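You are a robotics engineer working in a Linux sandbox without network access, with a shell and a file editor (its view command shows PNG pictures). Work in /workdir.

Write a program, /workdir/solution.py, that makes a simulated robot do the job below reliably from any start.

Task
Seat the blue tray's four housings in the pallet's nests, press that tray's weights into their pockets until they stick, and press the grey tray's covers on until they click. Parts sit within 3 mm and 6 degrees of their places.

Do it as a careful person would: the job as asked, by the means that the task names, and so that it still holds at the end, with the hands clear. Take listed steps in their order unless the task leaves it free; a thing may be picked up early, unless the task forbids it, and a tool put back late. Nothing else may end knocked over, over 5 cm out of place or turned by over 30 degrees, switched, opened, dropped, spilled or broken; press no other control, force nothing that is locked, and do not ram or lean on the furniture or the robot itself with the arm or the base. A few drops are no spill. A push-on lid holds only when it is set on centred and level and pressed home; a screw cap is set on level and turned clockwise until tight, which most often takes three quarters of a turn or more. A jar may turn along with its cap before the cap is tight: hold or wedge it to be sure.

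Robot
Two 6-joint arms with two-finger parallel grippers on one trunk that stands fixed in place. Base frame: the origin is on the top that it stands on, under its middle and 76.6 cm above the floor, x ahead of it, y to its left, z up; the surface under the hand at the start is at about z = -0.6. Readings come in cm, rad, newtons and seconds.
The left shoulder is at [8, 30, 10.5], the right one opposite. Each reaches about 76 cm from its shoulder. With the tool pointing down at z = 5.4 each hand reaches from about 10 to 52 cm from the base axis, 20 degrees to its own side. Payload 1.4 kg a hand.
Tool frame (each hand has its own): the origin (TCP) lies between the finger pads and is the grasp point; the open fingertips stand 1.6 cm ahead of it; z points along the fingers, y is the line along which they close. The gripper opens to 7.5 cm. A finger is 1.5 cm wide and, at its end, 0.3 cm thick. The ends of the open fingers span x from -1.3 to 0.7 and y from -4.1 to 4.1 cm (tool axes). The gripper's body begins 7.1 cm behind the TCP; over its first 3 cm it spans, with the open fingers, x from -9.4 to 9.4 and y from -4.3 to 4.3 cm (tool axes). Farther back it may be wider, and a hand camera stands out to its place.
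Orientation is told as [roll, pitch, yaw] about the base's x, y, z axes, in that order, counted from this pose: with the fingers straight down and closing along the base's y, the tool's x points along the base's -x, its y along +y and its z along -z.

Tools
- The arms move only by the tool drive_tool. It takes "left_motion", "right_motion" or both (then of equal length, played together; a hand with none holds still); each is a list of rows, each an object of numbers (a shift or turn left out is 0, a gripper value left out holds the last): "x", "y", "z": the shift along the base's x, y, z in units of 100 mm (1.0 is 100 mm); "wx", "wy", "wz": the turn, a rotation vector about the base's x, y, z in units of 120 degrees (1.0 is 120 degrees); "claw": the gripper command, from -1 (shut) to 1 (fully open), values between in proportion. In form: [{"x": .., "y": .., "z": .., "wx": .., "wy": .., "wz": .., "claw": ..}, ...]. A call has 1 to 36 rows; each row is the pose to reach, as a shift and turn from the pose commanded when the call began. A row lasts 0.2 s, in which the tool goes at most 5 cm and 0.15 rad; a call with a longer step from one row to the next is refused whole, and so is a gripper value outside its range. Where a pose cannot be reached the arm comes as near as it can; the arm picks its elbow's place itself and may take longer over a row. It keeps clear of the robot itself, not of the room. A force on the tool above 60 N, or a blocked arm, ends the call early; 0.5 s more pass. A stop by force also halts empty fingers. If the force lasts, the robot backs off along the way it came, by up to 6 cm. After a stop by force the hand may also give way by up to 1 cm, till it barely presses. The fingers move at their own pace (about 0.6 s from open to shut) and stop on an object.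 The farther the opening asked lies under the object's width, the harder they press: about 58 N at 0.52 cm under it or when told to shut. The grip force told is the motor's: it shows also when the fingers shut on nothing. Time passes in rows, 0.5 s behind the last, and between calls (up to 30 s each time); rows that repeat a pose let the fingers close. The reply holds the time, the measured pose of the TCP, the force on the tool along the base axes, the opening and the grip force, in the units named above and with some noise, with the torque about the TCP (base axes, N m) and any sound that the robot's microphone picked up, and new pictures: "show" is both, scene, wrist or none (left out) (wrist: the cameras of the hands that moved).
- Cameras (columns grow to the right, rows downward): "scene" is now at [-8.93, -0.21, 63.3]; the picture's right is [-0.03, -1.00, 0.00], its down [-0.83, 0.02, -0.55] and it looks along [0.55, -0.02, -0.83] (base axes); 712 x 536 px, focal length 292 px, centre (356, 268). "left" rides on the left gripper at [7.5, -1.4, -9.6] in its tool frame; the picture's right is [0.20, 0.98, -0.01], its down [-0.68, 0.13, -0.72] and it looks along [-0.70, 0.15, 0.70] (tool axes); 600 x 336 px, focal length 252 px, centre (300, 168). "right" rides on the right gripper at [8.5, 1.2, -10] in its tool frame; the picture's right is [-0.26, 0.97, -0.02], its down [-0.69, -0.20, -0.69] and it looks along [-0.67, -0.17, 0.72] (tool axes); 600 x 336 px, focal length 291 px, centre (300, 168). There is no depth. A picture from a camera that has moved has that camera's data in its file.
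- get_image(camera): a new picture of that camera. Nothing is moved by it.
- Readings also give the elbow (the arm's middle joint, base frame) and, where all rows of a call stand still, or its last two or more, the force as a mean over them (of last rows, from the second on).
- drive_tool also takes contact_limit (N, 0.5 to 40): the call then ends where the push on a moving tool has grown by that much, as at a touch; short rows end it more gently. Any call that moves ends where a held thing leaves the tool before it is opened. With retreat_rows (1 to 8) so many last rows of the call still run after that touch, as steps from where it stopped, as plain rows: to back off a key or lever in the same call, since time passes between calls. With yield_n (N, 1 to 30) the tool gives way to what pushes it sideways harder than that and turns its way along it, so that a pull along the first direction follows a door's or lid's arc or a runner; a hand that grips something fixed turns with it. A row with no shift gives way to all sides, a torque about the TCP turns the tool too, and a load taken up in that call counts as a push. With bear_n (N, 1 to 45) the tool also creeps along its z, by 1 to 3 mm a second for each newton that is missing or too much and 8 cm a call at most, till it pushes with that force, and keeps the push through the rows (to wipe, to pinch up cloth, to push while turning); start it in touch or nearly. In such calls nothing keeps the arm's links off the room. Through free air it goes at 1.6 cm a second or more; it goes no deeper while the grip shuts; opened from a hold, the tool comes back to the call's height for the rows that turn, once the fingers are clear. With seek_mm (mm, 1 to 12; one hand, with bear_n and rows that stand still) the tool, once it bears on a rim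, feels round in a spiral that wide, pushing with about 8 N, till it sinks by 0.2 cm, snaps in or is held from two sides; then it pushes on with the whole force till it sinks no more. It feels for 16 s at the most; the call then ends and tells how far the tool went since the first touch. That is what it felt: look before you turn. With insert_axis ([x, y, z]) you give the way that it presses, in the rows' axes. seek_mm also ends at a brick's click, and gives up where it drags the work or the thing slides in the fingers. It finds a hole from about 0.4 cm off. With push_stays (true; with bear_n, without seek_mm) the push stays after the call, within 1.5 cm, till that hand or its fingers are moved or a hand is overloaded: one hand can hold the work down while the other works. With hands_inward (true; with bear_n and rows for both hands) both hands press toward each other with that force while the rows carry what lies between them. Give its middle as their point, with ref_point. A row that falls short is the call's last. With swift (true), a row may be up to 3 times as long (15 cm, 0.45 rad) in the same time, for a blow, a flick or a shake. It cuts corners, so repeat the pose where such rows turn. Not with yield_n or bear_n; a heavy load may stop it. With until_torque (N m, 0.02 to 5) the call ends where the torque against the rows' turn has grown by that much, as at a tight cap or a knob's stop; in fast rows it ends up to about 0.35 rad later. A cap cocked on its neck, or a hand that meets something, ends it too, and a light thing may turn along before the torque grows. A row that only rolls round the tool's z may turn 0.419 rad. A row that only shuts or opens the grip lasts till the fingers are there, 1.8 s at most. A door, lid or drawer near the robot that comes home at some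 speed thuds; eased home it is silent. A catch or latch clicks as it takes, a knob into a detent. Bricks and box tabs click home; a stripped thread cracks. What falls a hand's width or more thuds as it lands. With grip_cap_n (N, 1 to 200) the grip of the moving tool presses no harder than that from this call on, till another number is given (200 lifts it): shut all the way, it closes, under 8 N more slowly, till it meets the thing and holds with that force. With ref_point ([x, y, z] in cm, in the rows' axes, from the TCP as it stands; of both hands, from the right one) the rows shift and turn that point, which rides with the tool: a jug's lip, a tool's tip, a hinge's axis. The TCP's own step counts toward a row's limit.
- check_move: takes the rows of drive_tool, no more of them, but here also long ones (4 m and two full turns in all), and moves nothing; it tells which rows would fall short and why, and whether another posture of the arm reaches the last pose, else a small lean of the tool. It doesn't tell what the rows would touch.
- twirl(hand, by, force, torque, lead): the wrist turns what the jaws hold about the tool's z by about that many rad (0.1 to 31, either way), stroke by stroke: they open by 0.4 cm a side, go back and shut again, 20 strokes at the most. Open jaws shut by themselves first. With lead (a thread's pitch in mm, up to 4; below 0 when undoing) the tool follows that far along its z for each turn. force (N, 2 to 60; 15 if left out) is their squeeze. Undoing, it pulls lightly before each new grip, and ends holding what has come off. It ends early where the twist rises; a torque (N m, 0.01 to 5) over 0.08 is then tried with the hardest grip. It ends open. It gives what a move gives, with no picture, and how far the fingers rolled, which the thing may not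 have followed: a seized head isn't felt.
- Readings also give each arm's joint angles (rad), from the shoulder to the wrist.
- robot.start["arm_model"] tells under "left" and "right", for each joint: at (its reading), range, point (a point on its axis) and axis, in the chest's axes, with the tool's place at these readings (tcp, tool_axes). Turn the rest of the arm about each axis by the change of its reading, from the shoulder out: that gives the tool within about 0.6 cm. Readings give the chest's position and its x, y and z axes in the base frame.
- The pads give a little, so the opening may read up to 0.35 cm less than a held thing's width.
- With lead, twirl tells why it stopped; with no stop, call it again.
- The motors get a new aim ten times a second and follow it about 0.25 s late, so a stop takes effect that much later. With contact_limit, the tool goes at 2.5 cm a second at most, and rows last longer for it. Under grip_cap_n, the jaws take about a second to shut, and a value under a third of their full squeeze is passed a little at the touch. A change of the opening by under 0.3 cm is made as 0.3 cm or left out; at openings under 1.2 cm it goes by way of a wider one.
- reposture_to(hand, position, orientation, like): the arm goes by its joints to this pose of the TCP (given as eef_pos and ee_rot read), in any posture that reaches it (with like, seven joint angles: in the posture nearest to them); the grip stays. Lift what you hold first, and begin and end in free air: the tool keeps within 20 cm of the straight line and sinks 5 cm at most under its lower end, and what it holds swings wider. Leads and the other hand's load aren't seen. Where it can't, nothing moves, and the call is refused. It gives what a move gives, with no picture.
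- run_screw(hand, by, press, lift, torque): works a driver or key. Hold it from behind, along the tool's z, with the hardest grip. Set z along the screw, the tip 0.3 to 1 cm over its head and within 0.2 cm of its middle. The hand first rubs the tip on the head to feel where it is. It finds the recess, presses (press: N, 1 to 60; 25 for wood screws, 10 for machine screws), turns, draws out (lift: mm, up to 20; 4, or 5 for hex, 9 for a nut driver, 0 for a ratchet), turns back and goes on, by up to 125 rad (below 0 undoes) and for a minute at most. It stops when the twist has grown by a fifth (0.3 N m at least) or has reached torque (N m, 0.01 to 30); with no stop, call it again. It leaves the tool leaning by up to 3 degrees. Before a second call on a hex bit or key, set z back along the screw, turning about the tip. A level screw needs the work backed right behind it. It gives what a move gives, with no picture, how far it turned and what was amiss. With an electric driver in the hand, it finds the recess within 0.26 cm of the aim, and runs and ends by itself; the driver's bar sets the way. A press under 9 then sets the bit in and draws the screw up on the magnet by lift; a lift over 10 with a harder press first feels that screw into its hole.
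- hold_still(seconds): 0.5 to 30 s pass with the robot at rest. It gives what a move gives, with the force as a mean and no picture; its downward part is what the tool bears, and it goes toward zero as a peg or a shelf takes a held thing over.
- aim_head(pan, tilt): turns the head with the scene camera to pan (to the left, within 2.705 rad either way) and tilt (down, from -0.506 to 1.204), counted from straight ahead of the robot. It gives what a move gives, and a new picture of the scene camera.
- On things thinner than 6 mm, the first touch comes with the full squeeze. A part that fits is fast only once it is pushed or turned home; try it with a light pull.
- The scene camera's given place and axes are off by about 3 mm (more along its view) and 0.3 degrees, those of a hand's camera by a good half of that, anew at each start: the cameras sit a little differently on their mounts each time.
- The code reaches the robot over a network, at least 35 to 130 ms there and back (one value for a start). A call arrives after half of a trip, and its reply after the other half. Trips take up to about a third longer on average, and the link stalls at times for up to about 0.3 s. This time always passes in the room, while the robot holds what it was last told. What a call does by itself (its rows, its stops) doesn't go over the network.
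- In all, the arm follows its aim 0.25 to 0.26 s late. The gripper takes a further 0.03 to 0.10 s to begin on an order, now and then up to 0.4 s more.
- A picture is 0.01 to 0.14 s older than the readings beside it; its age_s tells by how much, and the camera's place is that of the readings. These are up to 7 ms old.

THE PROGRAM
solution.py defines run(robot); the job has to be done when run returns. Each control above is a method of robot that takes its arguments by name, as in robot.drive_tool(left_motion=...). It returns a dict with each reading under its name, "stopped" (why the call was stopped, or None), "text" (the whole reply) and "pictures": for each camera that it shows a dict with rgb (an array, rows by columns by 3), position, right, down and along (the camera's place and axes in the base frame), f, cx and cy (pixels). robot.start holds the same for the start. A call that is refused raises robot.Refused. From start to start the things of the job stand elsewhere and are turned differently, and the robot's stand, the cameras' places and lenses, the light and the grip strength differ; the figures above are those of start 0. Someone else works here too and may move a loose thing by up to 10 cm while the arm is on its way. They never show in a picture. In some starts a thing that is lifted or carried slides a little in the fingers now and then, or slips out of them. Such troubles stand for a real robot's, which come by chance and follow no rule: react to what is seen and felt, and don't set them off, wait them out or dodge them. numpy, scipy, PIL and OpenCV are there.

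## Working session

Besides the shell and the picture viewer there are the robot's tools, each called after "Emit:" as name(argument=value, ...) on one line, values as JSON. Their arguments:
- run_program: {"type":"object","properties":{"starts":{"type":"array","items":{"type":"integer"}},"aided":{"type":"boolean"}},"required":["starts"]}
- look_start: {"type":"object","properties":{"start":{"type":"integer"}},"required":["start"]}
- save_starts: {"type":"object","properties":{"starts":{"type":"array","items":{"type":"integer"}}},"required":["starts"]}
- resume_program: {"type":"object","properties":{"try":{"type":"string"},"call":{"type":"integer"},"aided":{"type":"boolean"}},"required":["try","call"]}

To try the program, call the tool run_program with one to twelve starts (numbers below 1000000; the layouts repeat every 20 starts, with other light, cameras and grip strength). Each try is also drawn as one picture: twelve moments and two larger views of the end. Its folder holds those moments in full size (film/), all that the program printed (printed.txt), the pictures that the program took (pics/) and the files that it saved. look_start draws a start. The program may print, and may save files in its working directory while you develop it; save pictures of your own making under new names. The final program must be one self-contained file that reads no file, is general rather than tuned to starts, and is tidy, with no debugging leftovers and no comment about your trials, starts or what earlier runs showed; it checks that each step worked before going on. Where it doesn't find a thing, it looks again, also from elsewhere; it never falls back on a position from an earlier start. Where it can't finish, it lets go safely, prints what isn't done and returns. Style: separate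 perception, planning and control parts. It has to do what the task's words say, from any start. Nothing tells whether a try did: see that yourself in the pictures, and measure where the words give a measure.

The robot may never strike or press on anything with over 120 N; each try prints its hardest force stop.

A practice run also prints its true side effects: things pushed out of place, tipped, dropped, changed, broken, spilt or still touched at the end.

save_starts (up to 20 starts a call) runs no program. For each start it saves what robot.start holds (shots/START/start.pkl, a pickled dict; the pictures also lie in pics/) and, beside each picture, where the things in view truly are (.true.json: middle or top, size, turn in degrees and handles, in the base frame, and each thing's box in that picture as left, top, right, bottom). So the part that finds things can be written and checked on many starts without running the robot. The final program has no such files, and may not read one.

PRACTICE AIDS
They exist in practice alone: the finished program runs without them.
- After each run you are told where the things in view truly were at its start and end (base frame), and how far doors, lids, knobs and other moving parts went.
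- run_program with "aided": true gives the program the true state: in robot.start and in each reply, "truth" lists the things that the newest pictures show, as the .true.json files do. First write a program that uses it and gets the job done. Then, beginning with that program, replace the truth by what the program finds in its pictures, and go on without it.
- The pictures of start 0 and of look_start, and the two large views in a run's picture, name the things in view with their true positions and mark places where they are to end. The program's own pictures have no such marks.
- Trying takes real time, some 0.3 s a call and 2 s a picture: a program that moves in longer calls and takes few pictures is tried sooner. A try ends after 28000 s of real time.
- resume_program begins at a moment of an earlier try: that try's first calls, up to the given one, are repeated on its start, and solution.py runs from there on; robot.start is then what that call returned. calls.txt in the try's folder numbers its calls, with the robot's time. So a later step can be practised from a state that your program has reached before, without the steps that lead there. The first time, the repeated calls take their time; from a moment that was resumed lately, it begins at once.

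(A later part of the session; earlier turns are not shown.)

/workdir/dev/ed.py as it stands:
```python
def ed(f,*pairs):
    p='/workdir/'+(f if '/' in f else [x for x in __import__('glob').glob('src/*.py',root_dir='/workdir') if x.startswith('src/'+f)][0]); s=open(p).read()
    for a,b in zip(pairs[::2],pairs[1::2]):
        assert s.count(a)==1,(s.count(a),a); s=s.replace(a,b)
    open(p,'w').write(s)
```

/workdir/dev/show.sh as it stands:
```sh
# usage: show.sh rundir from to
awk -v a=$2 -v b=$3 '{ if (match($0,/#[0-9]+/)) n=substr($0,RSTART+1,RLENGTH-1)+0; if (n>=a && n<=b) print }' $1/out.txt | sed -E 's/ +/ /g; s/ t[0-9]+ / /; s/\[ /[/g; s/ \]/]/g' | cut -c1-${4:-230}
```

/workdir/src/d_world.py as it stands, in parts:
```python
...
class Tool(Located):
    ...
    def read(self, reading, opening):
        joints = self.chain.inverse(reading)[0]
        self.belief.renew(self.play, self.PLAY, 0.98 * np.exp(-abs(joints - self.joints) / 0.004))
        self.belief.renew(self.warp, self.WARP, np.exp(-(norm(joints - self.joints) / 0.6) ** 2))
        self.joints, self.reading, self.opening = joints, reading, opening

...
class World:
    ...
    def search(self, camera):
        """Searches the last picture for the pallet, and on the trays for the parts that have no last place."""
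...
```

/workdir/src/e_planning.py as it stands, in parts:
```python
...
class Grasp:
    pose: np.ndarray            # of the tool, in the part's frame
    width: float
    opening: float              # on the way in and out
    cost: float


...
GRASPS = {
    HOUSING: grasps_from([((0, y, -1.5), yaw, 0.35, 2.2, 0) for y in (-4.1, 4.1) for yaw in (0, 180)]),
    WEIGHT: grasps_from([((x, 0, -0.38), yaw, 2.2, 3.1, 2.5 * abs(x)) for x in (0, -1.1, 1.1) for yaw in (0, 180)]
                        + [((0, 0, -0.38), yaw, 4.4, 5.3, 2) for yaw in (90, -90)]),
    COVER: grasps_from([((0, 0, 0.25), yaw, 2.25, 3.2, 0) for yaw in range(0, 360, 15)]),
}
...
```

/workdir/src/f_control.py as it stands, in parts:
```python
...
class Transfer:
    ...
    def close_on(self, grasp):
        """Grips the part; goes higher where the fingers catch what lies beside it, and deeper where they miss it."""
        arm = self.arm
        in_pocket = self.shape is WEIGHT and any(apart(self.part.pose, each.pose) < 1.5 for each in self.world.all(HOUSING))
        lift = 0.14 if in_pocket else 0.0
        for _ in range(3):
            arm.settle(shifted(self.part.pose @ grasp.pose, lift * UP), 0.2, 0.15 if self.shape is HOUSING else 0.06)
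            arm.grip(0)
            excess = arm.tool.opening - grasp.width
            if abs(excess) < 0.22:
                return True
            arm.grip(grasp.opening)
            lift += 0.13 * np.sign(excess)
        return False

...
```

```bash
cd /workdir && cat > dev/widths.py <<'E'
import glob,re,collections,sys
D=collections.defaultdict(list)
for f in sorted(glob.glob('runs/0[1-9][0-9]_start*/out.txt')):
    cur=None; L=open(f).read().split('\n')
    for i,l in enumerate(L):
        m=re.match(r'> transfer (\w+) (\w)',l)
        if m: cur=m.group(2)
        if '.grip' in l and i+1<len(L) and 'rise' in L[i+1] and ('close_on' in l or 'pick' in l):
            o=float(re.search(r' o ([\d.]+)',l).group(1)); o2=float(re.search(r' o ([\d.]+)',L[i+1]).group(1)); F=re.search(r'F \[(.*?)\]',L[i+1]).group(1).split()
            D[cur].append((o,o2,int(F[2]),f.split('/')[1]))
import numpy as np
for k,v in D.items():
    print(k,len(v),sorted(collections.Counter(round(x[0],2) for x in v).items()))
    print('  Fz',sorted(collections.Counter(x[2] for x in v).items()))
E
python3 dev/widths.py; cat src/d_world.py
```

```text
H 132 [(0.27, 1), (0.29, 5), (0.3, 8), (0.31, 22), (0.32, 13), (0.33, 12), (0.34, 35), (0.35, 11), (0.36, 15), (0.37, 5), (0.39, 3), (0.4, 2)]
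  Fz [(-3, 27), (-2, 89), (-1, 14), (0, 1), (1, 1)]
W 126 [(2.07, 24), (2.08, 18), (2.09, 4), (2.1, 19), (2.11, 27), (2.12, 5), (2.13, 4), (2.41, 1), (3.06, 2), (3.08, 4), (3.09, 1), (3.11, 1), (3.12, 6), (4.25, 1), (4.28, 3), (4.29, 1), (4.3, 1), (4.31, 1), (4.32, 2), (5.3, 1)]
  Fz [(-5, 1), (-4, 1), (-3, 9), (-2, 85), (-1, 27), (0, 3)]
C 91 [(2.07, 1), (2.11, 16), (2.13, 4), (2.14, 1), (2.15, 14), (2.16, 10), (2.17, 7), (2.18, 32), (2.19, 3), (3.2, 3)]
  Fz [(-3, 10), (-2, 59), (-1, 21), (0, 1)]
# =============================================================================
# Perception: where things are, and how the arms' readings err
# =============================================================================

def spread(across, up, tilt, turn):
    """Standard deviations of a pose: two in cm, two in degrees."""
    return np.array([across, across, up, tilt * DEG, tilt * DEG, turn * DEG])


FIT_NOISE = spread(0.015, 0.015, 0.25, 0.15)
CREEP = spread(0.01, 0.002, 0.02, 0.05)
NUDGED = spread(0.5, 0.3, 5, 7)
TRACKED = spread(0.25, 0.25, 5, 4)
# The support that a fit needs where a thing is expected, and where it is first found.
SEEN = 0.6
FOUND = {PALLET: 0.7, HOUSING: 0.68, WEIGHT: 0.77, COVER: 0.72}
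# The mismatch up to which a part gone astray is recognised.
RECOGNISED = {HOUSING: 0.55, WEIGHT: 0.42, COVER: 0.52}
# The middle of what both arms reach.
WORK_AREA = np.array([30.0, 0, 0])


class Belief:
    """One Gaussian over all that is unknown (an iterated Kalman filter)."""

    def __init__(self):
        self.mean, self.covariance = np.zeros(0), np.zeros((0, 0))

    def add(self, sigmas):
        slot = len(self.mean) + np.arange(len(sigmas))
        self.mean, self.covariance = np.pad(self.mean, (0, len(slot))), np.pad(self.covariance, (0, len(slot)))
        self.loosen(slot, sigmas)
        return slot

    def loosen(self, slot, sigmas):
        self.covariance[slot, slot] += np.square(sigmas)

    def saved(self):
        return self.mean.copy(), self.covariance.copy()

    def restore(self, saved):
        self.mean, self.covariance = map(np.copy, saved)

    def renew(self, slot, sigmas, kept=0.0):
        """Forgets a slot's values, all but a share that is kept."""
        kept = np.broadcast_to(kept, slot.shape)
        self.mean[slot] *= kept
        self.covariance[slot] *= kept[:, None]
        self.covariance[:, slot] *= kept
        self.loosen(slot, sigmas * np.sqrt(1 - kept ** 2))

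    def expect(self, model):
        """The pose that a model gives, its slope against the unknowns, and its covariance."""
        poses = model(self.mean + np.eye(len(self.mean) + 1, len(self.mean), -1) * 1e-5)
        slope = untwist(inv(poses[0]) @ poses[1:]).T / 1e-5
        return poses[0], slope, slope @ self.covariance @ slope.T + np.diag(FIT_NOISE ** 2)

    def absorb(self, model, fit):
        before = self.mean
        for _ in range(3):
            pose, slope, expected = self.expect(model)
            gain = np.linalg.solve(expected, slope @ self.covariance).T
            self.mean = before + gain @ (untwist(inv(pose) @ fit.pose) + slope @ (self.mean - before))
        kept = np.eye(len(before)) - gain @ slope
        self.covariance = (kept @ self.covariance @ kept.T
                           + gain @ (fit.covariance + np.diag(FIT_NOISE ** 2)) @ gain.T)


class Located:
    """Something whose pose follows from the belief."""

    def __init__(self, belief):
        self.belief = belief

    def pose_for(self, values):
        raise NotImplementedError

    @property
    def pose(self):
        return self.pose_for(self.belief.mean)


class Table(Located):
    def __init__(self, belief):
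        super().__init__(belief)
        self.slot = belief.add([0.7])

    def pose_for(self, values):
        return frame((values[..., self.slot] - 0.5) * UP)


class Tool(Located):
    """An arm's true tool pose: the read one, put right for offsets, sag and play in the joints."""
    PLAY = np.array([0.002, 0.0015, 0.0015, 0.003, 0.003, 0.003])
    WARP = spread(0.15, 0.1, 0.3, 0.3)          # what else changes with the posture
    STRETCH = spread(0.8, 0.2, 0.5, 1.0)        # and what comes on top of it as the elbow straightens

    def __init__(self, belief, chain):
        super().__init__(belief)
        self.chain, self.joints, self.reading, self.opening = chain, chain.home, chain.tool, FULLY_OPEN
        self.offset = belief.add([0.01, 0.025, 0.02, 0.06, 0.04, 0.06])
        self.sag = belief.add([1e-5, 2e-4, 4e-4, 1e-3, 7e-4, 1e-4])
        self.base = belief.add([0.4, 0.4, 0.4, 0.006, 0.016, 0.006])
        self.play, self.warp, self.stretch = map(belief.add, (self.PLAY, self.WARP, self.STRETCH))

    def read(self, reading, opening):
        joints = self.chain.inverse(reading)[0]
        self.belief.renew(self.play, self.PLAY, 0.98 * np.exp(-abs(joints - self.joints) / 0.004))
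        self.belief.renew(self.warp, self.WARP, np.exp(-(norm(joints - self.joints) / 0.6) ** 2))
        self.joints, self.reading, self.opening = joints, reading, opening

    def loosen(self, sigmas):
        self.belief.loosen(self.warp, sigmas)

    def _bent(self, joints, values, play):
        levers = self.chain.forward(joints)[1][..., 2]
        return self.chain.forward(joints + values[..., self.offset] + values[..., self.sag] * levers + play)[0]

    def _base(self, values):
        bent_home = self._bent(self.chain.home, values, 0)
        return frame(origin(self.chain.tool)) @ twist(values[..., self.base]) @ frame(-origin(bent_home))

    def _warp(self, values):
        """The correction that holds near the present posture alone."""
        straight = (max(1.35 - self.joints[2], 0) / 0.5) ** 2
        here = origin(self.reading)
        return frame(here) @ twist(values[..., self.warp] + straight * values[..., self.stretch]) @ frame(-here)

    def pose_for(self, values):
        return self._warp(values) @ self._base(values) @ self._bent(self.joints, values, values[..., self.play])

    def joints_for(self, poses):
        """The joint readings that bring the tool to true poses, and their margin to the limits."""
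        values = self.belief.mean
        bent, margin = self.chain.inverse(inv(self._warp(values) @ self._base(values)) @ poses)
        joints = unsagged = bent - values[self.offset] - values[self.play]
        for _ in range(2):
            joints = unsagged - values[self.sag] * self.chain.forward(joints)[1][..., 2]
        room = np.minimum(joints - self.chain.low, self.chain.high - joints).min(-1)
        return joints, np.where(margin > -1, room, -1.0)

    def reading_for(self, pose):
        joints, margin = self.joints_for(pose)
        return self.chain.forward(joints)[0] if margin > -1 else pose @ inv(self.pose) @ self.reading


class Attached(Located):
    """Something that sits on, in or is held by a parent."""

    def __init__(self, belief, parent, anchor, sigmas):
        super().__init__(belief)
        self.parent, self.anchor, self.slot = parent, anchor, belief.add(sigmas)

    def pose_for(self, values):
        own = self.anchor @ twist(values[..., self.slot])
        return self.parent.pose_for(values) @ own if self.parent else own


class Camera(Attached):
    def __init__(self, belief, tool, sigmas):
        super().__init__(belief, tool, np.eye(4), sigmas)
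        self.picture = self.first_picture = None

    def take(self, data):
        self.picture = Picture(data)
        self.first_picture = self.first_picture or self.picture
        self.anchor = self.picture.told
        if self.parent:
            self.anchor = inv(self.parent.reading) @ self.anchor

    def mask_gripper(self):
        if self.parent:
            self.picture.block_out(apply(inv(self.pose) @ self.parent.pose, gripper_blocks(self.parent.opening)))

    def view_of(self, target):
        """The model for a target's pose in this camera's frame."""
        return lambda values: inv(self.pose_for(values)) @ target.pose_for(values)


class Thing(Attached):
    def __init__(self, belief, shape, parent):
        super().__init__(belief, parent, np.eye(4), np.zeros(6))
        self.shape = shape
        self.fast = False       # seated, stuck or clicked on its parent
        self.strayed = False    # it has been missed where it should have been

    def put(self, parent, pose, sigmas, fast=False):
        self.parent, self.anchor, self.fast = parent, inv(parent.pose) @ pose, fast
        self.belief.renew(self.slot, sigmas)

    def loosen(self, sigmas):
        self.belief.loosen(self.slot, sigmas)

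    def rides_on(self, other):
        return self is other or isinstance(self.parent, Thing) and self.parent.rides_on(other)

    @property
    def astray(self):
        return self.strayed and isinstance(self.parent, Table)

    @property
    def slant(self):
        """How far its edge may lie over or under its middle."""
        return self.shape.slices[0][0] * np.sin(tilt_of(self.pose))

    def outline_for(self, camera):
        shape = self.shape
        return self.astray and shape.astray or not camera.parent and shape.from_afar or shape.outline


class World:
    """What the cameras have shown so far."""

    def __init__(self, start):
        self.belief = Belief()
        self.table = Table(self.belief)
        self.tools = {hand: Tool(self.belief, Chain(start, hand)) for hand in ("left", "right")}
        self.cameras = {hand: Camera(self.belief, tool, spread(0.1, 0.2, 0.15, 0.15))
                        for hand, tool in self.tools.items()}
        self.cameras["scene"] = Camera(self.belief, None, spread(0.2, 0.4, 0.3, 0.3))
        self.pallet = Thing(self.belief, PALLET, self.table)
        self.leaflet = Thing(self.belief, None, self.table)
        self.things = []        # those whose place is known; the others are missing, each with its last place
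        self.missing = dict.fromkeys([self.pallet] + [Thing(self.belief, shape, self.table)
                                                      for shape in PARTS for _ in NESTS])
        self.first_poses = []

    def ground(self, place):
        return place * FLAT + origin(self.table.pose)

    def all(self, shape):
        return [thing for thing in self.things if thing.shape is shape]

    def held_by(self, tool):
        return [thing for thing in self.things if thing.parent is tool]

    def lose(self, thing):
        self.things.remove(thing)
        self.missing[thing], thing.fast, thing.strayed = origin(thing.pose), False, True

    def visible_outline(self, camera, thing):
        """The stretch of a thing's outline that the camera's last picture should show well, or None."""
        picture, lens, pose, outline = camera.picture, camera.pose, thing.pose, thing.outline_for(camera)
        eye = origin(inv(pose) @ lens)
        outline = outline[outline.shown_to(eye)]
        points = apply(inv(lens) @ pose, outline.points)
        shown = picture.shows(picture.pixels(points)) & (points[:, 2] > 3) & (unit(eye - outline.points)[:, 2] > 0.4)
        for other in self.things:
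            if shown.any():
                into = inv(other.pose)
                shown &= ~other.shape.hides(apply(into @ pose, outline.points), origin(into @ lens), other is thing)
        enough = 0.06 if thing.shape is PALLET else 0.3
        return outline[shown] if shown.mean() > enough else None

    def _measure(self, camera, target, outline, slack=np.zeros(6), support=SEEN):
        pose, _, covariance = self.belief.expect(camera.view_of(target))
        covariance = covariance + np.diag(slack ** 2)
        fit = fit_outline(camera.picture, outline, pose, covariance)
        change = untwist(inv(pose) @ fit.pose)
        surprise = change @ np.linalg.solve(covariance, change)
        note(fit, target, len(outline), fit.support, surprise, change, slack.any())  # DEV
        if fit.support < support or surprise > 30:
            return False
        target.loosen(slack)
        self.belief.absorb(camera.view_of(target), fit)
        return True

    def measure(self, camera, thing, **leeway):
        """Looks for a thing at its expected place, give or take a slack, and learns from it if it is there."""
        outline = self.visible_outline(camera, thing)
        return outline is not None and self._measure(camera, thing, outline, **leeway)

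    def measure_leaflet(self, camera):
        self.leaflet.put(self.table, self.pallet.pose @ frame((15.3, 11.5, -PALLET.foot)), spread(1.2, 0.05, 0.2, 2.5))
        self._measure(camera, self.leaflet, LEAFLET, support=0.4)

    def measure_fingers(self, camera):
        return self._measure(camera, camera.parent, open_fingers())

    def observe(self, camera, slacks):
        """Learns from the camera's last picture, allowing some things a slack. Returns those seen and those missed."""
        def prominence(thing):
            outline = self.visible_outline(camera, thing)
            return len(outline) / norm(origin(thing.pose) - origin(camera.pose)) if outline else 0

        def attempt():
            return [thing for thing in due if not self.measure(camera, thing)], self.belief.saved()

        camera.mask_gripper()
        for thing in self.things:
            thing.loosen(CREEP)
        ranks = {thing: prominence(thing) for thing in self.things}
        due = sorted(filter(ranks.get, ranks), key=lambda thing: (thing.parent is not camera.parent, -ranks[thing]))
        before = self.belief.saved()
        missed, after = attempt()
        landmarks = [thing in missed for thing in due if thing.parent is not camera.parent]
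        if camera.parent and sum(landmarks) >= max(2, len(landmarks) / 2):
            self.belief.restore(before)
            camera.parent.loosen(5 * Tool.WARP)
            missed, after = min((missed, after), attempt(), key=lambda outcome: len(outcome[0]))
            self.belief.restore(after)
        missed = {thing for thing in missed
                  if not (thing in slacks and self.measure(camera, thing, slack=slacks[thing]))}
        return set(due) - missed, missed

    def grid(self, shape, near, radius):
        """Places round a point, at the height at which a shape rests."""
        steps = np.arange(-radius, radius, 0.3 if shape is WEIGHT else 0.45)
        places = np.stack(np.meshgrid(steps, steps, 0.0), -1).reshape(-1, 3)
        return places[norm(places) < radius] + self.ground(near) + shape.rest * UP

    def is_taken(self, pose, thing):
        return any(apart(pose, other.pose) < 0.8 * (thing.shape.slices[0][1] + other.shape.slices[0][1])
                   for other in self.things if not other.rides_on(thing))

    def identify(self, camera, thing, poses, sigmas):
        """Takes a missing thing to be at the first of the poses that the last picture bears out."""
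        for pose in poses:
            if self.is_taken(pose, thing):
                continue
            before = self.belief.saved()
            thing.put(self.table, pose, sigmas)
            self.things.append(thing)
            if self.measure(camera, thing, support=FOUND[thing.shape]) and not self.is_taken(thing.pose, thing):
                thing.loosen(spread(0.1, 0, 0, 4 if thing.shape is HOUSING else 1))
                self.first_poses.append(thing.pose)
                del self.missing[thing]
                return
            self.things.remove(thing)
            self.belief.restore(before)

    def search_pallet(self, camera):
        clues, last = Clues(camera.picture, camera.pose, PALLET, PALLET.outline), self.missing[self.pallet]
        if last is None:
            places = clues.coloured(self.grid(PALLET, WORK_AREA, 40))
        else:
            places, clues.outline = self.grid(PALLET, last, 13), self.visible_outline(camera, self.pallet) or clues.outline
        self.identify(camera, self.pallet, clues.sweep(places), spread(0.5, 0.05, 0.05, 8))

    def search(self, camera):
        """Searches the last picture for the pallet, and on the trays for the parts that have no last place."""
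        if self.pallet in self.missing:
            self.search_pallet(camera)
        for shape in PARTS:
            unseen = [part for part, last in self.missing.items() if part.shape is shape and last is None]
            if unseen and self.pallet in self.things:
                clues = Clues(camera.picture, camera.pose, shape, not camera.parent and shape.from_afar or shape.outline)
                places = self.grid(shape, origin(self.pallet.pose), 38 if shape is COVER else 47)
                poses = (pose for pose in clues.sweep(clues.on_tray(clues.coloured(places))) if self.is_new_place(pose))
                for part in unseen:
                    self.identify(camera, part, poses, spread(0.5, 0.05, 0.7, 8))

    def is_new_place(self, pose):
        return all(apart(pose, other) > 2.5 for other in self.first_poses)

    def is_foreign(self, part, pose):
        """Whether what looks like the part at a pose is one that lay there, off the trays, from the beginning."""
        scene = self.cameras["scene"]
        before, now = (Clues(picture, scene.pose, part.shape, part.outline_for(scene)).mismatch(pose[None], 72, 0.6, 1)[0]
                       for picture in (scene.first_picture, scene.picture))
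        print("Setback foreign?", before, now)  # DEV
        return before < min(now + 0.1, 0.4) and self.is_new_place(pose)

    def track(self, part, views, near):
        """Searches views (camera, picture, its pose) for a part gone astray near a place. Returns its likeliest place."""
        part.put(self.table, frame(near), TRACKED)
        clues = [Clues(picture, lens, part.shape, part.outline_for(camera)) for camera, picture, lens in views]
        taken = [other.pose for other in self.all(part.shape)]
        for _ in range(3):
            pose, mismatch = hunt(clues, self.ground(near), taken)
            print("Setback hunt", origin(pose), yaw_of(pose) / DEG, tilt_of(pose) / DEG, mismatch)  # DEV
            if mismatch > RECOGNISED[part.shape]:
                break
            if not self.is_foreign(part, pose):
                part.put(self.table, pose, TRACKED)
                self.things.append(part)
                del self.missing[part]
                break
            taken.append(pose)
        return self.ground(origin(pose))
```

```bash
cd /workdir && sh dev/show.sh runs/019_start19 392 412 230; echo ------; sh dev/show.sh runs/019_start3 243 262 230
```

```text
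 #392 LOOK W8:24/0.79/1
 W8 err [-0.05 0.09 0.05] yaw -0.3 tilt 1.7/1 inhand [-0.02 0.03 0.01 0.18 -1.54 -0.15]
> place left W8 [30.18 11.43 0.71]
 #393 bring.travel.slippery l11 [30.34 11.32 6.06] e [-0.01 0.31 -0.02] F [2 -1 0] o 2.07
 #394 LOOK W8:26/1.00/3 P0:98/0.91/2 H5:44/0.84/1 W7:37/1.00/0
 W8 err [-0.11 0.06 0.1] yaw 0.2 tilt 2.0/2 inhand [-0.06 -0. -0.03 0.37 -0.18 0.12]
> lower left W8 [30.18 11.43 0.71]
 #395 settle.steer.slippery l5 [30.31 10.9 3.] e [0. 0.12 0.23] F [0 1 2] o 2.07
 #396 settle.steer.slippery l2 [30.35 10.85 2.84] e [0.05 0.02 0.07] F [0 0 1] o 2.07
 #397 LOOK W8:26/1.00/0 P0:48/0.69/0
 W8 err [-0.19 0.08 -0.04] yaw -0.4 tilt 0.6/0 inhand [-0.07 0. -0.02 0.35 0.03 0.2]
 #398 lower.steer.slippery l2 [30.34 10.85 2.36] e [0.02 0.05 -0.03] F [1 1 1] o 2.07
< lower offset [0.06 0.23 0.58 0.44] [0.03 0.05 0.23]
> let_go left W8 [30.18 11.43 0.71]
 #399 release.grip.slippery l3 [30.34 10.81 2.34] e [0.02 0.01 -0.05] F [0 0 1] o 3.07
 #400 rise.steer.slippery l3 [30.39 10.96 3.67] e [0.05 0.13 -0.18] F [1 0 -2] o 3.07
 #401 LOOK W8:59/0.97/1 P0:58/0.74/1
 W8 err [-0.17 0.1 -0.04] yaw 0.2 tilt 0.6/0
< let_go offset [0.09 -0. 0.57 0.2] [0.05 0.08 -0.]
< transfer offset [0.09 -0. 0.57 0.2] [0.05 0.08 -0.]
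 #402 park.travel.slippery l23 [18.79 52.96 14.64] e [0.23 0.08 -0.03] F [-2 -2 -2] o 3.07
> transfer right W8 [37.83 -15.06 2.74]
 #403 pick.travel.slippery r27 [30.44 11.25 6.25] e [-0. 0.18 0.32] F [0 -1 1] o 3.07
 #404 LOOK W8:60/1.00/0 P0:73/1.00/2 H5:57/1.00/2 W7:58/1.00/0
 W8 err [-0.15 0.07 -0.05] yaw 0.5 tilt 0.5/0
 #405 settle.steer.slippery r5 [30.32 10.61 2.68] e [-0.22 -0.18 -0.42] F [3 4 0] o 3.07
 #406 settle.steer.slippery r2 [30.53 10.98 3.11] e [0.04 0.07 0.] F [3 3 2] o 3.07
 #407 LOOK W8:60/1.00/2 P0:72/0.75/0 W7:24/0.88/5
 W8 err [-0.15 0.07 -0.03] yaw 0.5 tilt 0.8/0
 #408 settle.steer.slippery r2 [30.48 10.56 2.17] e [-0.09 -0.29 -0.03] F [-1 -2 -1] o 3.07
 #409 settle.steer.slippery r2 [30.68 10.96 2.33] e [0.12 0.07 0.15] F [-1 -3 -1] o 3.07
 #410 settle.steer.slippery r2 [30.58 10.94 2.27] e [0.03 0.05 0.11] F [0 0 1] o 3.07
 #411 settle.steer.slippery r2 [30.53 10.85 2.14] e [-0.02 -0.04 -0.02] F [1 1 1] o 3.07
 #412 close_on.grip.slippery r3 [30.57 10.79 2.09] e [0.02 -0.1 -0.07] F [3 3 4] o 2.07
------
 #243 LOOK W9:28/1.00/4 P0:64/0.73/0 W8:64/0.81/8
 W9 err [-0.06 0.26 -0.01] yaw 1.1 tilt 2.0/2 inhand [-0.08 0.05 -0.06 -0.25 1.29 0.31]
> lower left W9 [24.78 1.36 0.93]
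 #244 settle.steer.slippery l5 [24.39 0.71 3.27] e [-0.05 0.03 0.23] F [1 1 1] o 2.07
 #245 settle.steer.slippery l2 [24.43 0.7 3.1] e [-0.02 -0.02 0.06] F [0 0 0] o 2.07
 #246 LOOK W9:29/1.00/2
 W9 err [-0.14 0.24 -0.14] yaw 0.4 tilt 0.3/1 inhand [-0.09 0.05 -0.08 -0.45 1.47 0.25]
 #247 lower.steer.slippery l2 [24.39 0.69 2.72] e [-0.05 -0.02 0.06] F [1 0 1] o 2.07
< lower offset [0.06 0.31 0.17 0.23] [-0.06 -0.02 0.31]
> let_go left W9 [24.78 1.36 0.93]
 #248 release.grip.slippery l3 [24.4 0.69 2.63] e [-0.04 -0.02 -0.03] F [-1 2 0] o 3.08
 #249 rise.steer.slippery l3 [24.48 0.63 3.89] e [0.07 -0.09 -0.24] F [0 -1 -2] o 3.08
 #250 LOOK W9:64/1.00/0
 W9 err [-0.16 0.33 -0.09] yaw -0.5 tilt 0.9/0
< let_go offset [0.06 0.02 0.91 0.47] [-0.05 -0.03 0.02]
< transfer offset [0.06 0.02 0.91 0.47] [-0.05 -0.03 0.02]
 #251 park.travel.slippery l25 [19.66 52.72 14.49] e [-0.02 0.14 -0.13] F [0 1 0] o 3.08
> transfer right W9 [21.57 -27.66 2.99]
 #252 pick.travel.slippery r21 [24.92 0.69 6.43] e [-0.18 -0.07 0.2] F [0 -2 1] o 5.3
 #253 LOOK W9:64/1.00/1
 W9 err [-0.15 0.3 -0.07] yaw -0.4 tilt 1.3/0
 #254 settle.steer.slippery r4 [25.11 0.66 3.55] e [-0.09 -0. 0.06] F [-2 0 1] o 5.3
 #255 LOOK W9:64/1.00/4
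 W9 err [-0.13 0.3 -0.1] yaw -0.4 tilt 0.9/0
 #256 settle.steer.slippery r3 [25.28 0.65 2.35] e [-0.06 0.06 0.04] F [0 0 2] o 5.3
 #257 close_on.grip.slippery r3 [25.27 0.61 2.28] e [-0.07 0.02 -0.03] F [-2 -2 1] o 4.28
 #258 rise.steer.slippery r3 [25.24 0.55 3.46] e [-0.04 -0.05 -0.32] F [1 2 -2] o 4.28
 #259 LOOK W9:35/0.97/0
 W9 err [-0.08 0.25 -0.03] yaw -0.3 tilt 0.7/0 inhand [0. -0.01 0. 0.49 0.23 0.02]
> place right W9 [21.56 -27.65 3.]
 #260 bring.travel.slippery r15 [21.81 -28.07 7.94] e [0.07 0.03 -0.12] F [0 1 0] o 4.28
 #261 LOOK W9:37/1.00/0 H4:102/0.88/1 H2:120/0.97/4 P0:77/0.90/2 W7:60/1.00/0 H3:50/0.98/0 H5:49/1.00/0
 H4 err [0.13 0.04 0.01] yaw -0.1 tilt 0.2/0 W9 err [0.13 -0.02 0.05] yaw 0.5 tilt 0.2/0 inhand [0. 0. 0.01 0.49 0.77 0.49]
> lower right W9 [21.53 -27.66 3.01]
 #262 settle.steer.slippery r5 [21.41 -28.09 4.91] e [-0.19 -0.08 0.1] F [2 1 1] o 4.28
```

```bash
cd /workdir && python3 - <<'E'
exec(open('dev/ed.py').read())
ed('e', "yaw, 0.35, 2.2, 0)", "yaw, 0.34, 2.2, 0)",
 "yaw, 2.2, 3.1, 2.5 * abs(x))", "yaw, 2.1, 3.1, 2.5 * abs(x))",
 "yaw, 4.4, 5.3, 2)", "yaw, 4.3, 5.3, 2)",
 "yaw, 2.25, 3.2, 0)", "yaw, 2.15, 3.2, 0)",
 "    width: float\n", "    width: float                # as read, with the pads squeezed\n")
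ed('f', "abs(excess) < 0.22", "abs(excess) < 0.16")
E
grep -n -E "INJECTED|PRINT|STOP|stopped|^> transfer|offset" runs/019_start19/out.txt | sed -n 12,75p | cut -c1-200
```

```text
127:< transfer offset [0.12 0.02 0.11 0.44] [ 0.12 -0.02  0.02]
128:> transfer left H3 [37.56 -4.74  4.11]
144:INJECTED H3
145:PRINT Setback: a housing slipped out of the fingers.
156:PRINT Setback hunt [43.23 11.23  3.62] 16.66751525156487 1.5389028121783128 0.27459386647009737
157:PRINT Setback foreign? 0.7790225864228274 0.3333842543535633
168:PRINT Setback hunt [ 37.82 -15.21   3.85] -2.0076530683940406 6.781067858246288 0.30609193811773266
169:PRINT Setback foreign? 0.6784243420772117 0.22402746684440786
171:> transfer right H4 [ 37.84 -15.23   4.17]
194:< lower offset [0.04 0.17 0.14 0.59] [ 0.04 -0.02  0.17]
200:< let_go offset [0.05 0.01 0.23 0.86] [0.05 0.   0.01]
201:< transfer offset [0.05 0.01 0.23 0.86] [0.05 0.   0.01]
203:> transfer left H3 [37.52 -4.72  4.17]
207:PRINT Setback: a housing isn't where it was seen.
218:PRINT Setback hunt [39.61 17.25  3.67] 16.466928356799574 1.5690075746523675 0.30106986442516437
219:PRINT Setback foreign? 0.9679314700592548 0.3198011235283109
230:PRINT Setback hunt [ 37.81 -15.28   3.92] -2.0519136933783875 6.635005201415889 0.309806146315845
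231:PRINT Setback foreign? 0.6839309425319733 0.27474523030494713
233:> transfer right H4 [ 37.83 -15.22   4.2 ]
258:< lower offset [0.06 0.14 0.53 0.47] [-0.06 -0.02  0.14]
264:< let_go offset [0.04 0.01 0.14 0.11] [0.03 0.03 0.01]
265:< transfer offset [0.04 0.01 0.14 0.11] [0.03 0.03 0.01]
267:> transfer left H3 [37.5  -4.72  4.2 ]
291:< lower offset [0.12 0.15 0.42 0.41] [-0.12  0.03  0.15]
297:< let_go offset [0.01 0.01 0.06 0.11] [0.   0.   0.01]
298:< transfer offset [0.01 0.01 0.06 0.11] [0.   0.   0.01]
299:> transfer left W7 [25.15 -5.1   2.75]
318:INJECTED W7
319:PRINT Setback: a weight slipped out of the fingers.
330:PRINT Setback hunt [46.87 13.24  0.64] -14.398483342423999 4.778543758764577 0.0686161066265613
331:PRINT Setback foreign? 0.6889323501305689 0.06629911834183769
342:PRINT Setback hunt [ 37.76 -15.18   3.83] -3.87973636261853 5.419150336828229 0.3214160688503525
343:PRINT Setback foreign? 0.731410730855792 0.3134903838762499
345:> transfer right H4 [ 37.81 -15.21   4.19]
366:PRINT Setback: the seat for a housing isn't where it was.
384:> transfer right H4 [ 37.82 -15.21   4.2 ]
409:< lower offset [0.04 0.24 0.89 0.54] [-0.02  0.04  0.24]
415:< let_go offset [0.03 0.01 0.22 0.63] [-0.    0.03  0.01]
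416:< transfer offset [0.03 0.01 0.22 0.63] [-0.    0.03  0.01]
418:> transfer left W7 [25.17 -5.09  2.76]
442:< lower offset [0.08 0.21 0.53 0.16] [-0.04  0.07  0.21]
448:< let_go offset [0.02 0.09 0.59 0.19] [0.   0.02 0.09]
460:< confirm_snap offset [0. 0. 0. 0.] [-0. -0.  0.]
461:< transfer offset [0. 0. 0. 0.] [-0. -0.  0.]
462:> transfer left W6 [ 25.35 -15.48   2.74]
506:< lower offset [0.07 0.3  0.29 0.18] [-0.06  0.04  0.3 ]
512:< let_go offset [0.02 0.1  0.37 0.29] [0.02 0.01 0.1 ]
523:< confirm_snap offset [0. 0. 0. 0.] [-0.  0.  0.]
524:< transfer offset [0. 0. 0. 0.] [-0.  0.  0.]
525:> transfer left W9 [37.57 -4.69  2.71]
562:< lower offset [0.06 0.2  0.65 0.3 ] [-0.05  0.02  0.2 ]
568:< let_go offset [0.03 0.08 0.45 0.36] [0.02 0.03 0.08]
579:< confirm_snap offset [0. 0. 0. 0.] [0. 0. 0.]
580:< transfer offset [0. 0. 0. 0.] [0. 0. 0.]
581:> transfer left W8 [30.18 11.43  0.71]
610:< lower offset [0.06 0.23 0.58 0.44] [0.03 0.05 0.23]
616:< let_go offset [ 0.09 -0.    0.57  0.2 ] [ 0.05  0.08 -0.  ]
617:< transfer offset [ 0.09 -0.    0.57  0.2 ] [ 0.05  0.08 -0.  ]
619:> transfer right W8 [ 37.83 -15.06   2.74]
656:< lower offset [0.04 0.24 0.47 0.6 ] [0.04 0.02 0.24]
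662:< let_go offset [0.13 0.15 1.74 0.3 ] [0.12 0.05 0.15]
673:< confirm_snap offset [0. 0. 0. 0.] [0. 0. 0.]
674:< transfer offset [0. 0. 0. 0.] [0. 0. 0.]
675:> transfer right C10 [37.5  -4.77  4.49]
```

```bash
cd /workdir && sed -n '146,170p;320,383p' runs/019_start19/out.txt | cut -c1-250
```

```text
> take_stock
  #90 t154 park.travel.slippery l20 [18.53 53.11 14.74] e [ 0.    0.13 -0.07] F [1 3 1] o 1.78
  #91 LOOK P0:289/0.92/0 C12:128/0.87/0 C11:128/0.87/0 C10:128/0.89/0 C13:128/0.92/0 H5:74/0.61/0 H2:75/0.69/0 H4:77/0.38/0 W6:60/0.95/0 W8:60/0.80/0 W7:60/1.00/0 W9:60/1.00/0
> track_down [41.45  8.68 -0.64]
  #92 t158 face.travel.slippery l18 [38.41 10.98 12.12] e [ 0.14 -0.05  0.11] F [-4  2 -2] o 7.51
  #93 LOOK P0:208/0.92/1 H4:108/1.00/0 W6:60/1.00/0 W9:60/0.98/0 W8:31/0.90/0 W7:27/1.00/0
  #94 t162 face.travel.slippery l13 [37.42  6.61 11.82] e [-0.1   0.14 -0.16] F [ 4 -2  1] o 7.51
  #95 LOOK W8:60/0.85/1 W7:60/0.88/1 W9:60/1.00/0
  #96 t167 face.travel.slippery l22 [42.73 12.32 12.02] e [-0.15  0.08 -0.14] F [ 4 -3  1] o 7.51
  #97 LOOK P0:195/0.98/1 W7:60/1.00/4 W8:60/1.00/0 H4:89/1.00/1 W6:44/1.00/0 H5:38/1.00/1
PRINT Setback hunt [43.23 11.23  3.62] 16.66751525156487 1.5389028121783128 0.27459386647009737
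PRINT Setback foreign? 0.7790225864228274 0.3333842543535633
  #98 t180 park.travel.slippery l29 [ 8.23 67.09 15.04] e [-0.14 -0.13 -0.1 ] F [1 5 1] o 7.51
  #99 t182 park.travel.slippery r9 [ 10.49 -66.27  14.85] e [ 0.03 -0.11  0.12] F [ 0  4 -2] o 2.18
  #100 LOOK P0:292/0.93/0 C12:128/0.88/0 C11:128/0.85/0 C10:128/0.88/0 C13:128/0.91/0 H5:74/0.62/0 H2:75/0.69/0 H4:77/0.38/0 H3:78/0.90/1 W6:60/0.95/0 W7:60/1.00/0 W9:60/1.00/0 W8:40/1.00/0
> track_down [ 37.87 -15.22  -0.61]
  #101 t188 face.travel.slippery r21 [ 32.58 -15.12  12.13] e [-0.12 -0.01 -0.04] F [3 2 1] o 7.51
  #102 LOOK P0:270/0.58/0 C10:95/0.98/0 H5:55/0.98/1 H2:38/1.00/0 H3:48/1.00/2
  #103 t191 face.travel.slippery r12 [ 35.28 -19.76  11.97] e [-0.23  0.05 -0.02] F [3 1 1] o 7.51
  #104 LOOK P0:348/0.69/0 H2:89/1.00/1 H3:88/0.92/0 H5:52/0.87/0 W8:31/1.00/1
  #105 t197 face.travel.slippery r22 [ 35.95 -10.75  12.17] e [-0.06 -0.13 -0.1 ] F [4 2 2] o 7.51
  #106 LOOK P0:239/0.60/1 C12:128/0.97/2 H2:70/0.97/0 C11:128/0.88/1 C10:46/1.00/0
PRINT Setback hunt [ 37.82 -15.21   3.85] -2.0076530683940406 6.781067858246288 0.30609193811773266
PRINT Setback foreign? 0.6784243420772117 0.22402746684440786
< take_stock missing
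> take_stock
  #199 t362 park.travel.slippery l22 [18.52 53.09 14.56] e [ 0.04  0.21 -0.14] F [1 3 1] o 3.55
  #200 LOOK P0:192/0.90/0 C12:128/0.87/0 C11:128/0.87/0 C10:128/0.89/0 C13:128/0.92/0 H5:74/0.62/0 H2:75/0.61/0 H3:76/0.78/1 H4:76/0.41/0 W6:60/1.00/0 W8:60/1.00/0 W9:60/1.00/0
> track_down [45.3  11.09 -0.58]
  #201 t367 face.travel.slippery l18 [41.68 13.29 12.01] e [ 0.04 -0.01  0.08] F [-4  1 -2] o 7.47
  #202 LOOK H3:91/1.00/0 W8:60/1.00/2 W9:60/0.98/0 W6:60/1.00/1 P0:53/0.98/2 H4:50/1.00/0
  #203 t370 face.travel.slippery l12 [41.39  8.77 11.78] e [-0.07  0.2  -0.12] F [ 5 -2  2] o 7.47
  #204 LOOK W9:60/1.00/0 W8:48/1.00/0 W6:46/1.00/0
  #205 t375 face.travel.slippery l22 [45.64 14.89 11.91] e [-0.22  0.   -0.21] F [ 4 -3  2] o 7.47
  #206 LOOK W8:60/1.00/0 P0:96/1.00/0 W6:48/1.00/0 H5:65/1.00/1 H3:49/0.86/0 W9:26/1.00/0
PRINT Setback hunt [46.87 13.24  0.64] -14.398483342423999 4.778543758764577 0.0686161066265613
PRINT Setback foreign? 0.6889323501305689 0.06629911834183769
  #207 t388 park.travel.slippery l28 [ 8.3  67.15 14.82] e [-0.09 -0.03 -0.07] F [0 5 3] o 7.47
  #208 t390 park.travel.slippery r9 [ 10.48 -66.22  14.79] e [ 0.02 -0.09  0.04] F [ 0  4 -2] o 2.22
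  #209 LOOK P0:195/0.91/0 C12:128/0.88/0 C11:128/0.85/0 C10:128/0.87/0 C13:128/0.91/0 H5:74/0.64/0 H2:75/0.64/0 H3:76/0.67/0 H4:76/0.42/0 W7:64/1.00/0 W6:60/1.00/0 W8:60/1.00/0 W9:60/1.00/0
> track_down [ 37.84 -15.17  -0.59]
  #210 t395 face.travel.slippery r21 [ 32.47 -15.09  12.2 ] e [-0.17  0.02  0.02] F [2 2 1] o 7.51
  #211 LOOK P0:196/0.61/1 C10:97/0.98/0 H3:82/0.93/2 H5:57/0.98/1 H2:39/1.00/0
  #212 t399 face.travel.slippery r12 [ 35.28 -19.71  11.85] e [-0.25  0.04 -0.05] F [3 2 1] o 7.51
  #213 LOOK P0:254/0.64/0 H3:120/0.95/1 H2:88/0.99/0 H5:51/0.78/0 W7:64/1.00/1 W8:31/1.00/0
  #214 t404 face.travel.slippery r22 [ 35.96 -10.63  12.24] e [-0.03 -0.06 -0.05] F [3 1 1] o 7.51
  #215 LOOK P0:164/0.48/0 C12:128/0.95/0 H3:66/0.91/1 H2:71/0.86/1 C11:128/0.87/0 C10:48/1.00/0
PRINT Setback hunt [ 37.76 -15.18   3.83] -3.87973636261853 5.419150336828229 0.3214160688503525
PRINT Setback foreign? 0.731410730855792 0.3134903838762499
< take_stock missing
> transfer right H4 [ 37.81 -15.21   4.19]
  #216 t414 pick.travel.slippery r9 [ 37.16 -19.35   8.42] e [-0.15 -0.12 -0.09] F [4 1 0] o 2.18
  #217 LOOK C10:128/0.98/0 H4:79/0.68/6 C13:99/0.95/0 H3:45/0.98/1
       H4 err [-0.01 -0.2   0.15] yaw -2.8 tilt 3.8/0
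  #218 t416 settle.steer.slippery r4 [ 37.9  -19.33   6.49] e [0.11 0.07 0.07] F [-4 -2 -2] o 2.18
  #219 LOOK C10:128/0.98/0 H4:79/0.78/2 C13:73/0.96/0 H3:41/0.98/0
       H4 err [-0.02 -0.24  0.19] yaw -1.4 tilt 2.7/0
  #220 t418 settle.steer.slippery r4 [ 37.63 -19.16   4.59] e [-0.13  0.15  0.27] F [-1 -1  1] o 2.18
  #221 t419 settle.steer.slippery r2 [ 37.71 -19.26   4.43] e [-0.06  0.03  0.1 ] F [ 0 -1  1] o 2.18
  #222 t420 close_on.grip.slippery r3 [ 37.61 -18.99   4.48] e [-0.16  0.3   0.15] F [ 0 -1  5] o 0.3
  #223 t422 rise.steer.slippery r3 [ 37.65 -18.97   5.77] e [ 0.03  0.02 -0.21] F [ 0  0 -2] o 0.3
  #224 LOOK H4:80/0.99/1 C10:128/0.97/1 H3:43/1.00/1 C13:65/0.97/0
       H4 err [ 0.02 -0.12  0.12] yaw -0.9 tilt 1.4/2 inhand [ 0.07 -0.15 -0.33 -3.51 -1.83 -2.42]
> place right H4 [ 37.8  -15.21   4.19]
  #225 t424 bring.travel.slippery r6 [ 37.67 -19.18   8.71] e [-0.09 -0.17  0.16] F [1 0 0] o 0.3
  #226 LOOK H4:78/0.95/0 C10:111/0.97/0 C13:72/0.97/1 H3:37/0.97/0 W6:20/1.00/1
       H4 err [-0.04 -0.2   0.13] yaw 0.0 tilt 0.6/1 inhand [ 0.1  -0.13 -0.31 -3.63 -1.68 -1.77]
> lower right H4 [ 37.8  -15.21   4.19]
  #227 t426 settle.steer.slippery r5 [ 37.68 -19.19   5.71] e [-0.07 -0.09  0.07] F [-3 -1 -1] o 0.3
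  #228 LOOK H4:78/0.96/1 C10:116/0.97/0 H3:50/0.56/2 C13:50/0.94/0
       H4 err [-0.03 -0.21  0.09] yaw 0.1 tilt 0.9/1 inhand [ 0.11 -0.13 -0.33 -3.87 -1.65 -1.74]
PRINT Setback: the seat for a housing isn't where it was.
> take_stock
  #229 t429 park.travel.slippery l9 [18.38 52.94 14.66] e [-0.08  0.06 -0.01] F [1 2 1] o 7.47
  #230 t433 park.travel.slippery r19 [ 19.99 -51.59  14.46] e [ 0.09  0.13 -0.07] F [ 1 -3  1] o 0.3
  #231 LOOK P0:302/0.91/0 C12:128/0.88/0 C11:128/0.86/0 C10:128/0.91/0 C13:128/0.92/0 H2:75/0.73/0 H5:74/0.64/0 H4:78/0.67/1 H3:76/0.75/0 W7:64/1.00/0 W6:60/1.00/0 W8:60/1.00/0 W9:60/1.00/0
< take_stock missing
  #232 t439 put_down.travel.slippery r25 [30.01  6.77  7.5 ] e [-0.18 -0.21  0.18] F [-3 -4 -1] o 0.3
  #233 t440 set_down.steer.slippery r2 [30.    6.8   7.23] e [-0.01  0.03  0.13] F [0 0 1] o 0.3
  #234 t441 set_down.steer.slippery r2 [29.95  6.74  6.57] e [-0.05 -0.03 -0.13] F [2 2 1] o 0.3
  #235 t442 set_down.steer.slippery r2 [29.99  6.82  6.34] e [-0.02  0.03  0.04] F [2 1 1] o 0.3
  #236 t443 set_down.steer.slippery r2 [30.08  6.76  5.93] e [ 0.07 -0.04  0.02] F [1 2 1] o 0.3
  #237 t444 set_down.steer.slippery r2 [30.04  6.83  5.54] e [0.02 0.02 0.03] F [0 0 0] o 0.3
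  #238 t445 set_down.steer.slippery r2 [30.03  6.82  5.11] e [ 0.01 -0.   -0.  ] F [1 0 1] o 0.3
  #239 t446 set_down.steer.slippery r2 [29.95  6.87  4.7 ] e [-0.08  0.03 -0.01] F [0 0 1] o 0.3
  #240 t447 set_down.steer.slippery r2 [30.05  6.84  4.35] e [ 0.02 -0.01  0.04] F [2 1 4] o 0.3
  #241 t448 set_down.steer.slippery r2 [29.95  6.88  4.2 ] e [-0.08  0.03  0.28] F [2 2 8] o 0.3
  #242 t450 release.grip.slippery r3 [30.06  6.93  3.98] e [0.03 0.08 0.06] F [0 0 3] o 2.18
  #243 t452 rise.steer.slippery r5 [30.16  6.98  7.  ] e [0.07 0.05 0.02] F [-3 -5 -2] o 2.18
```

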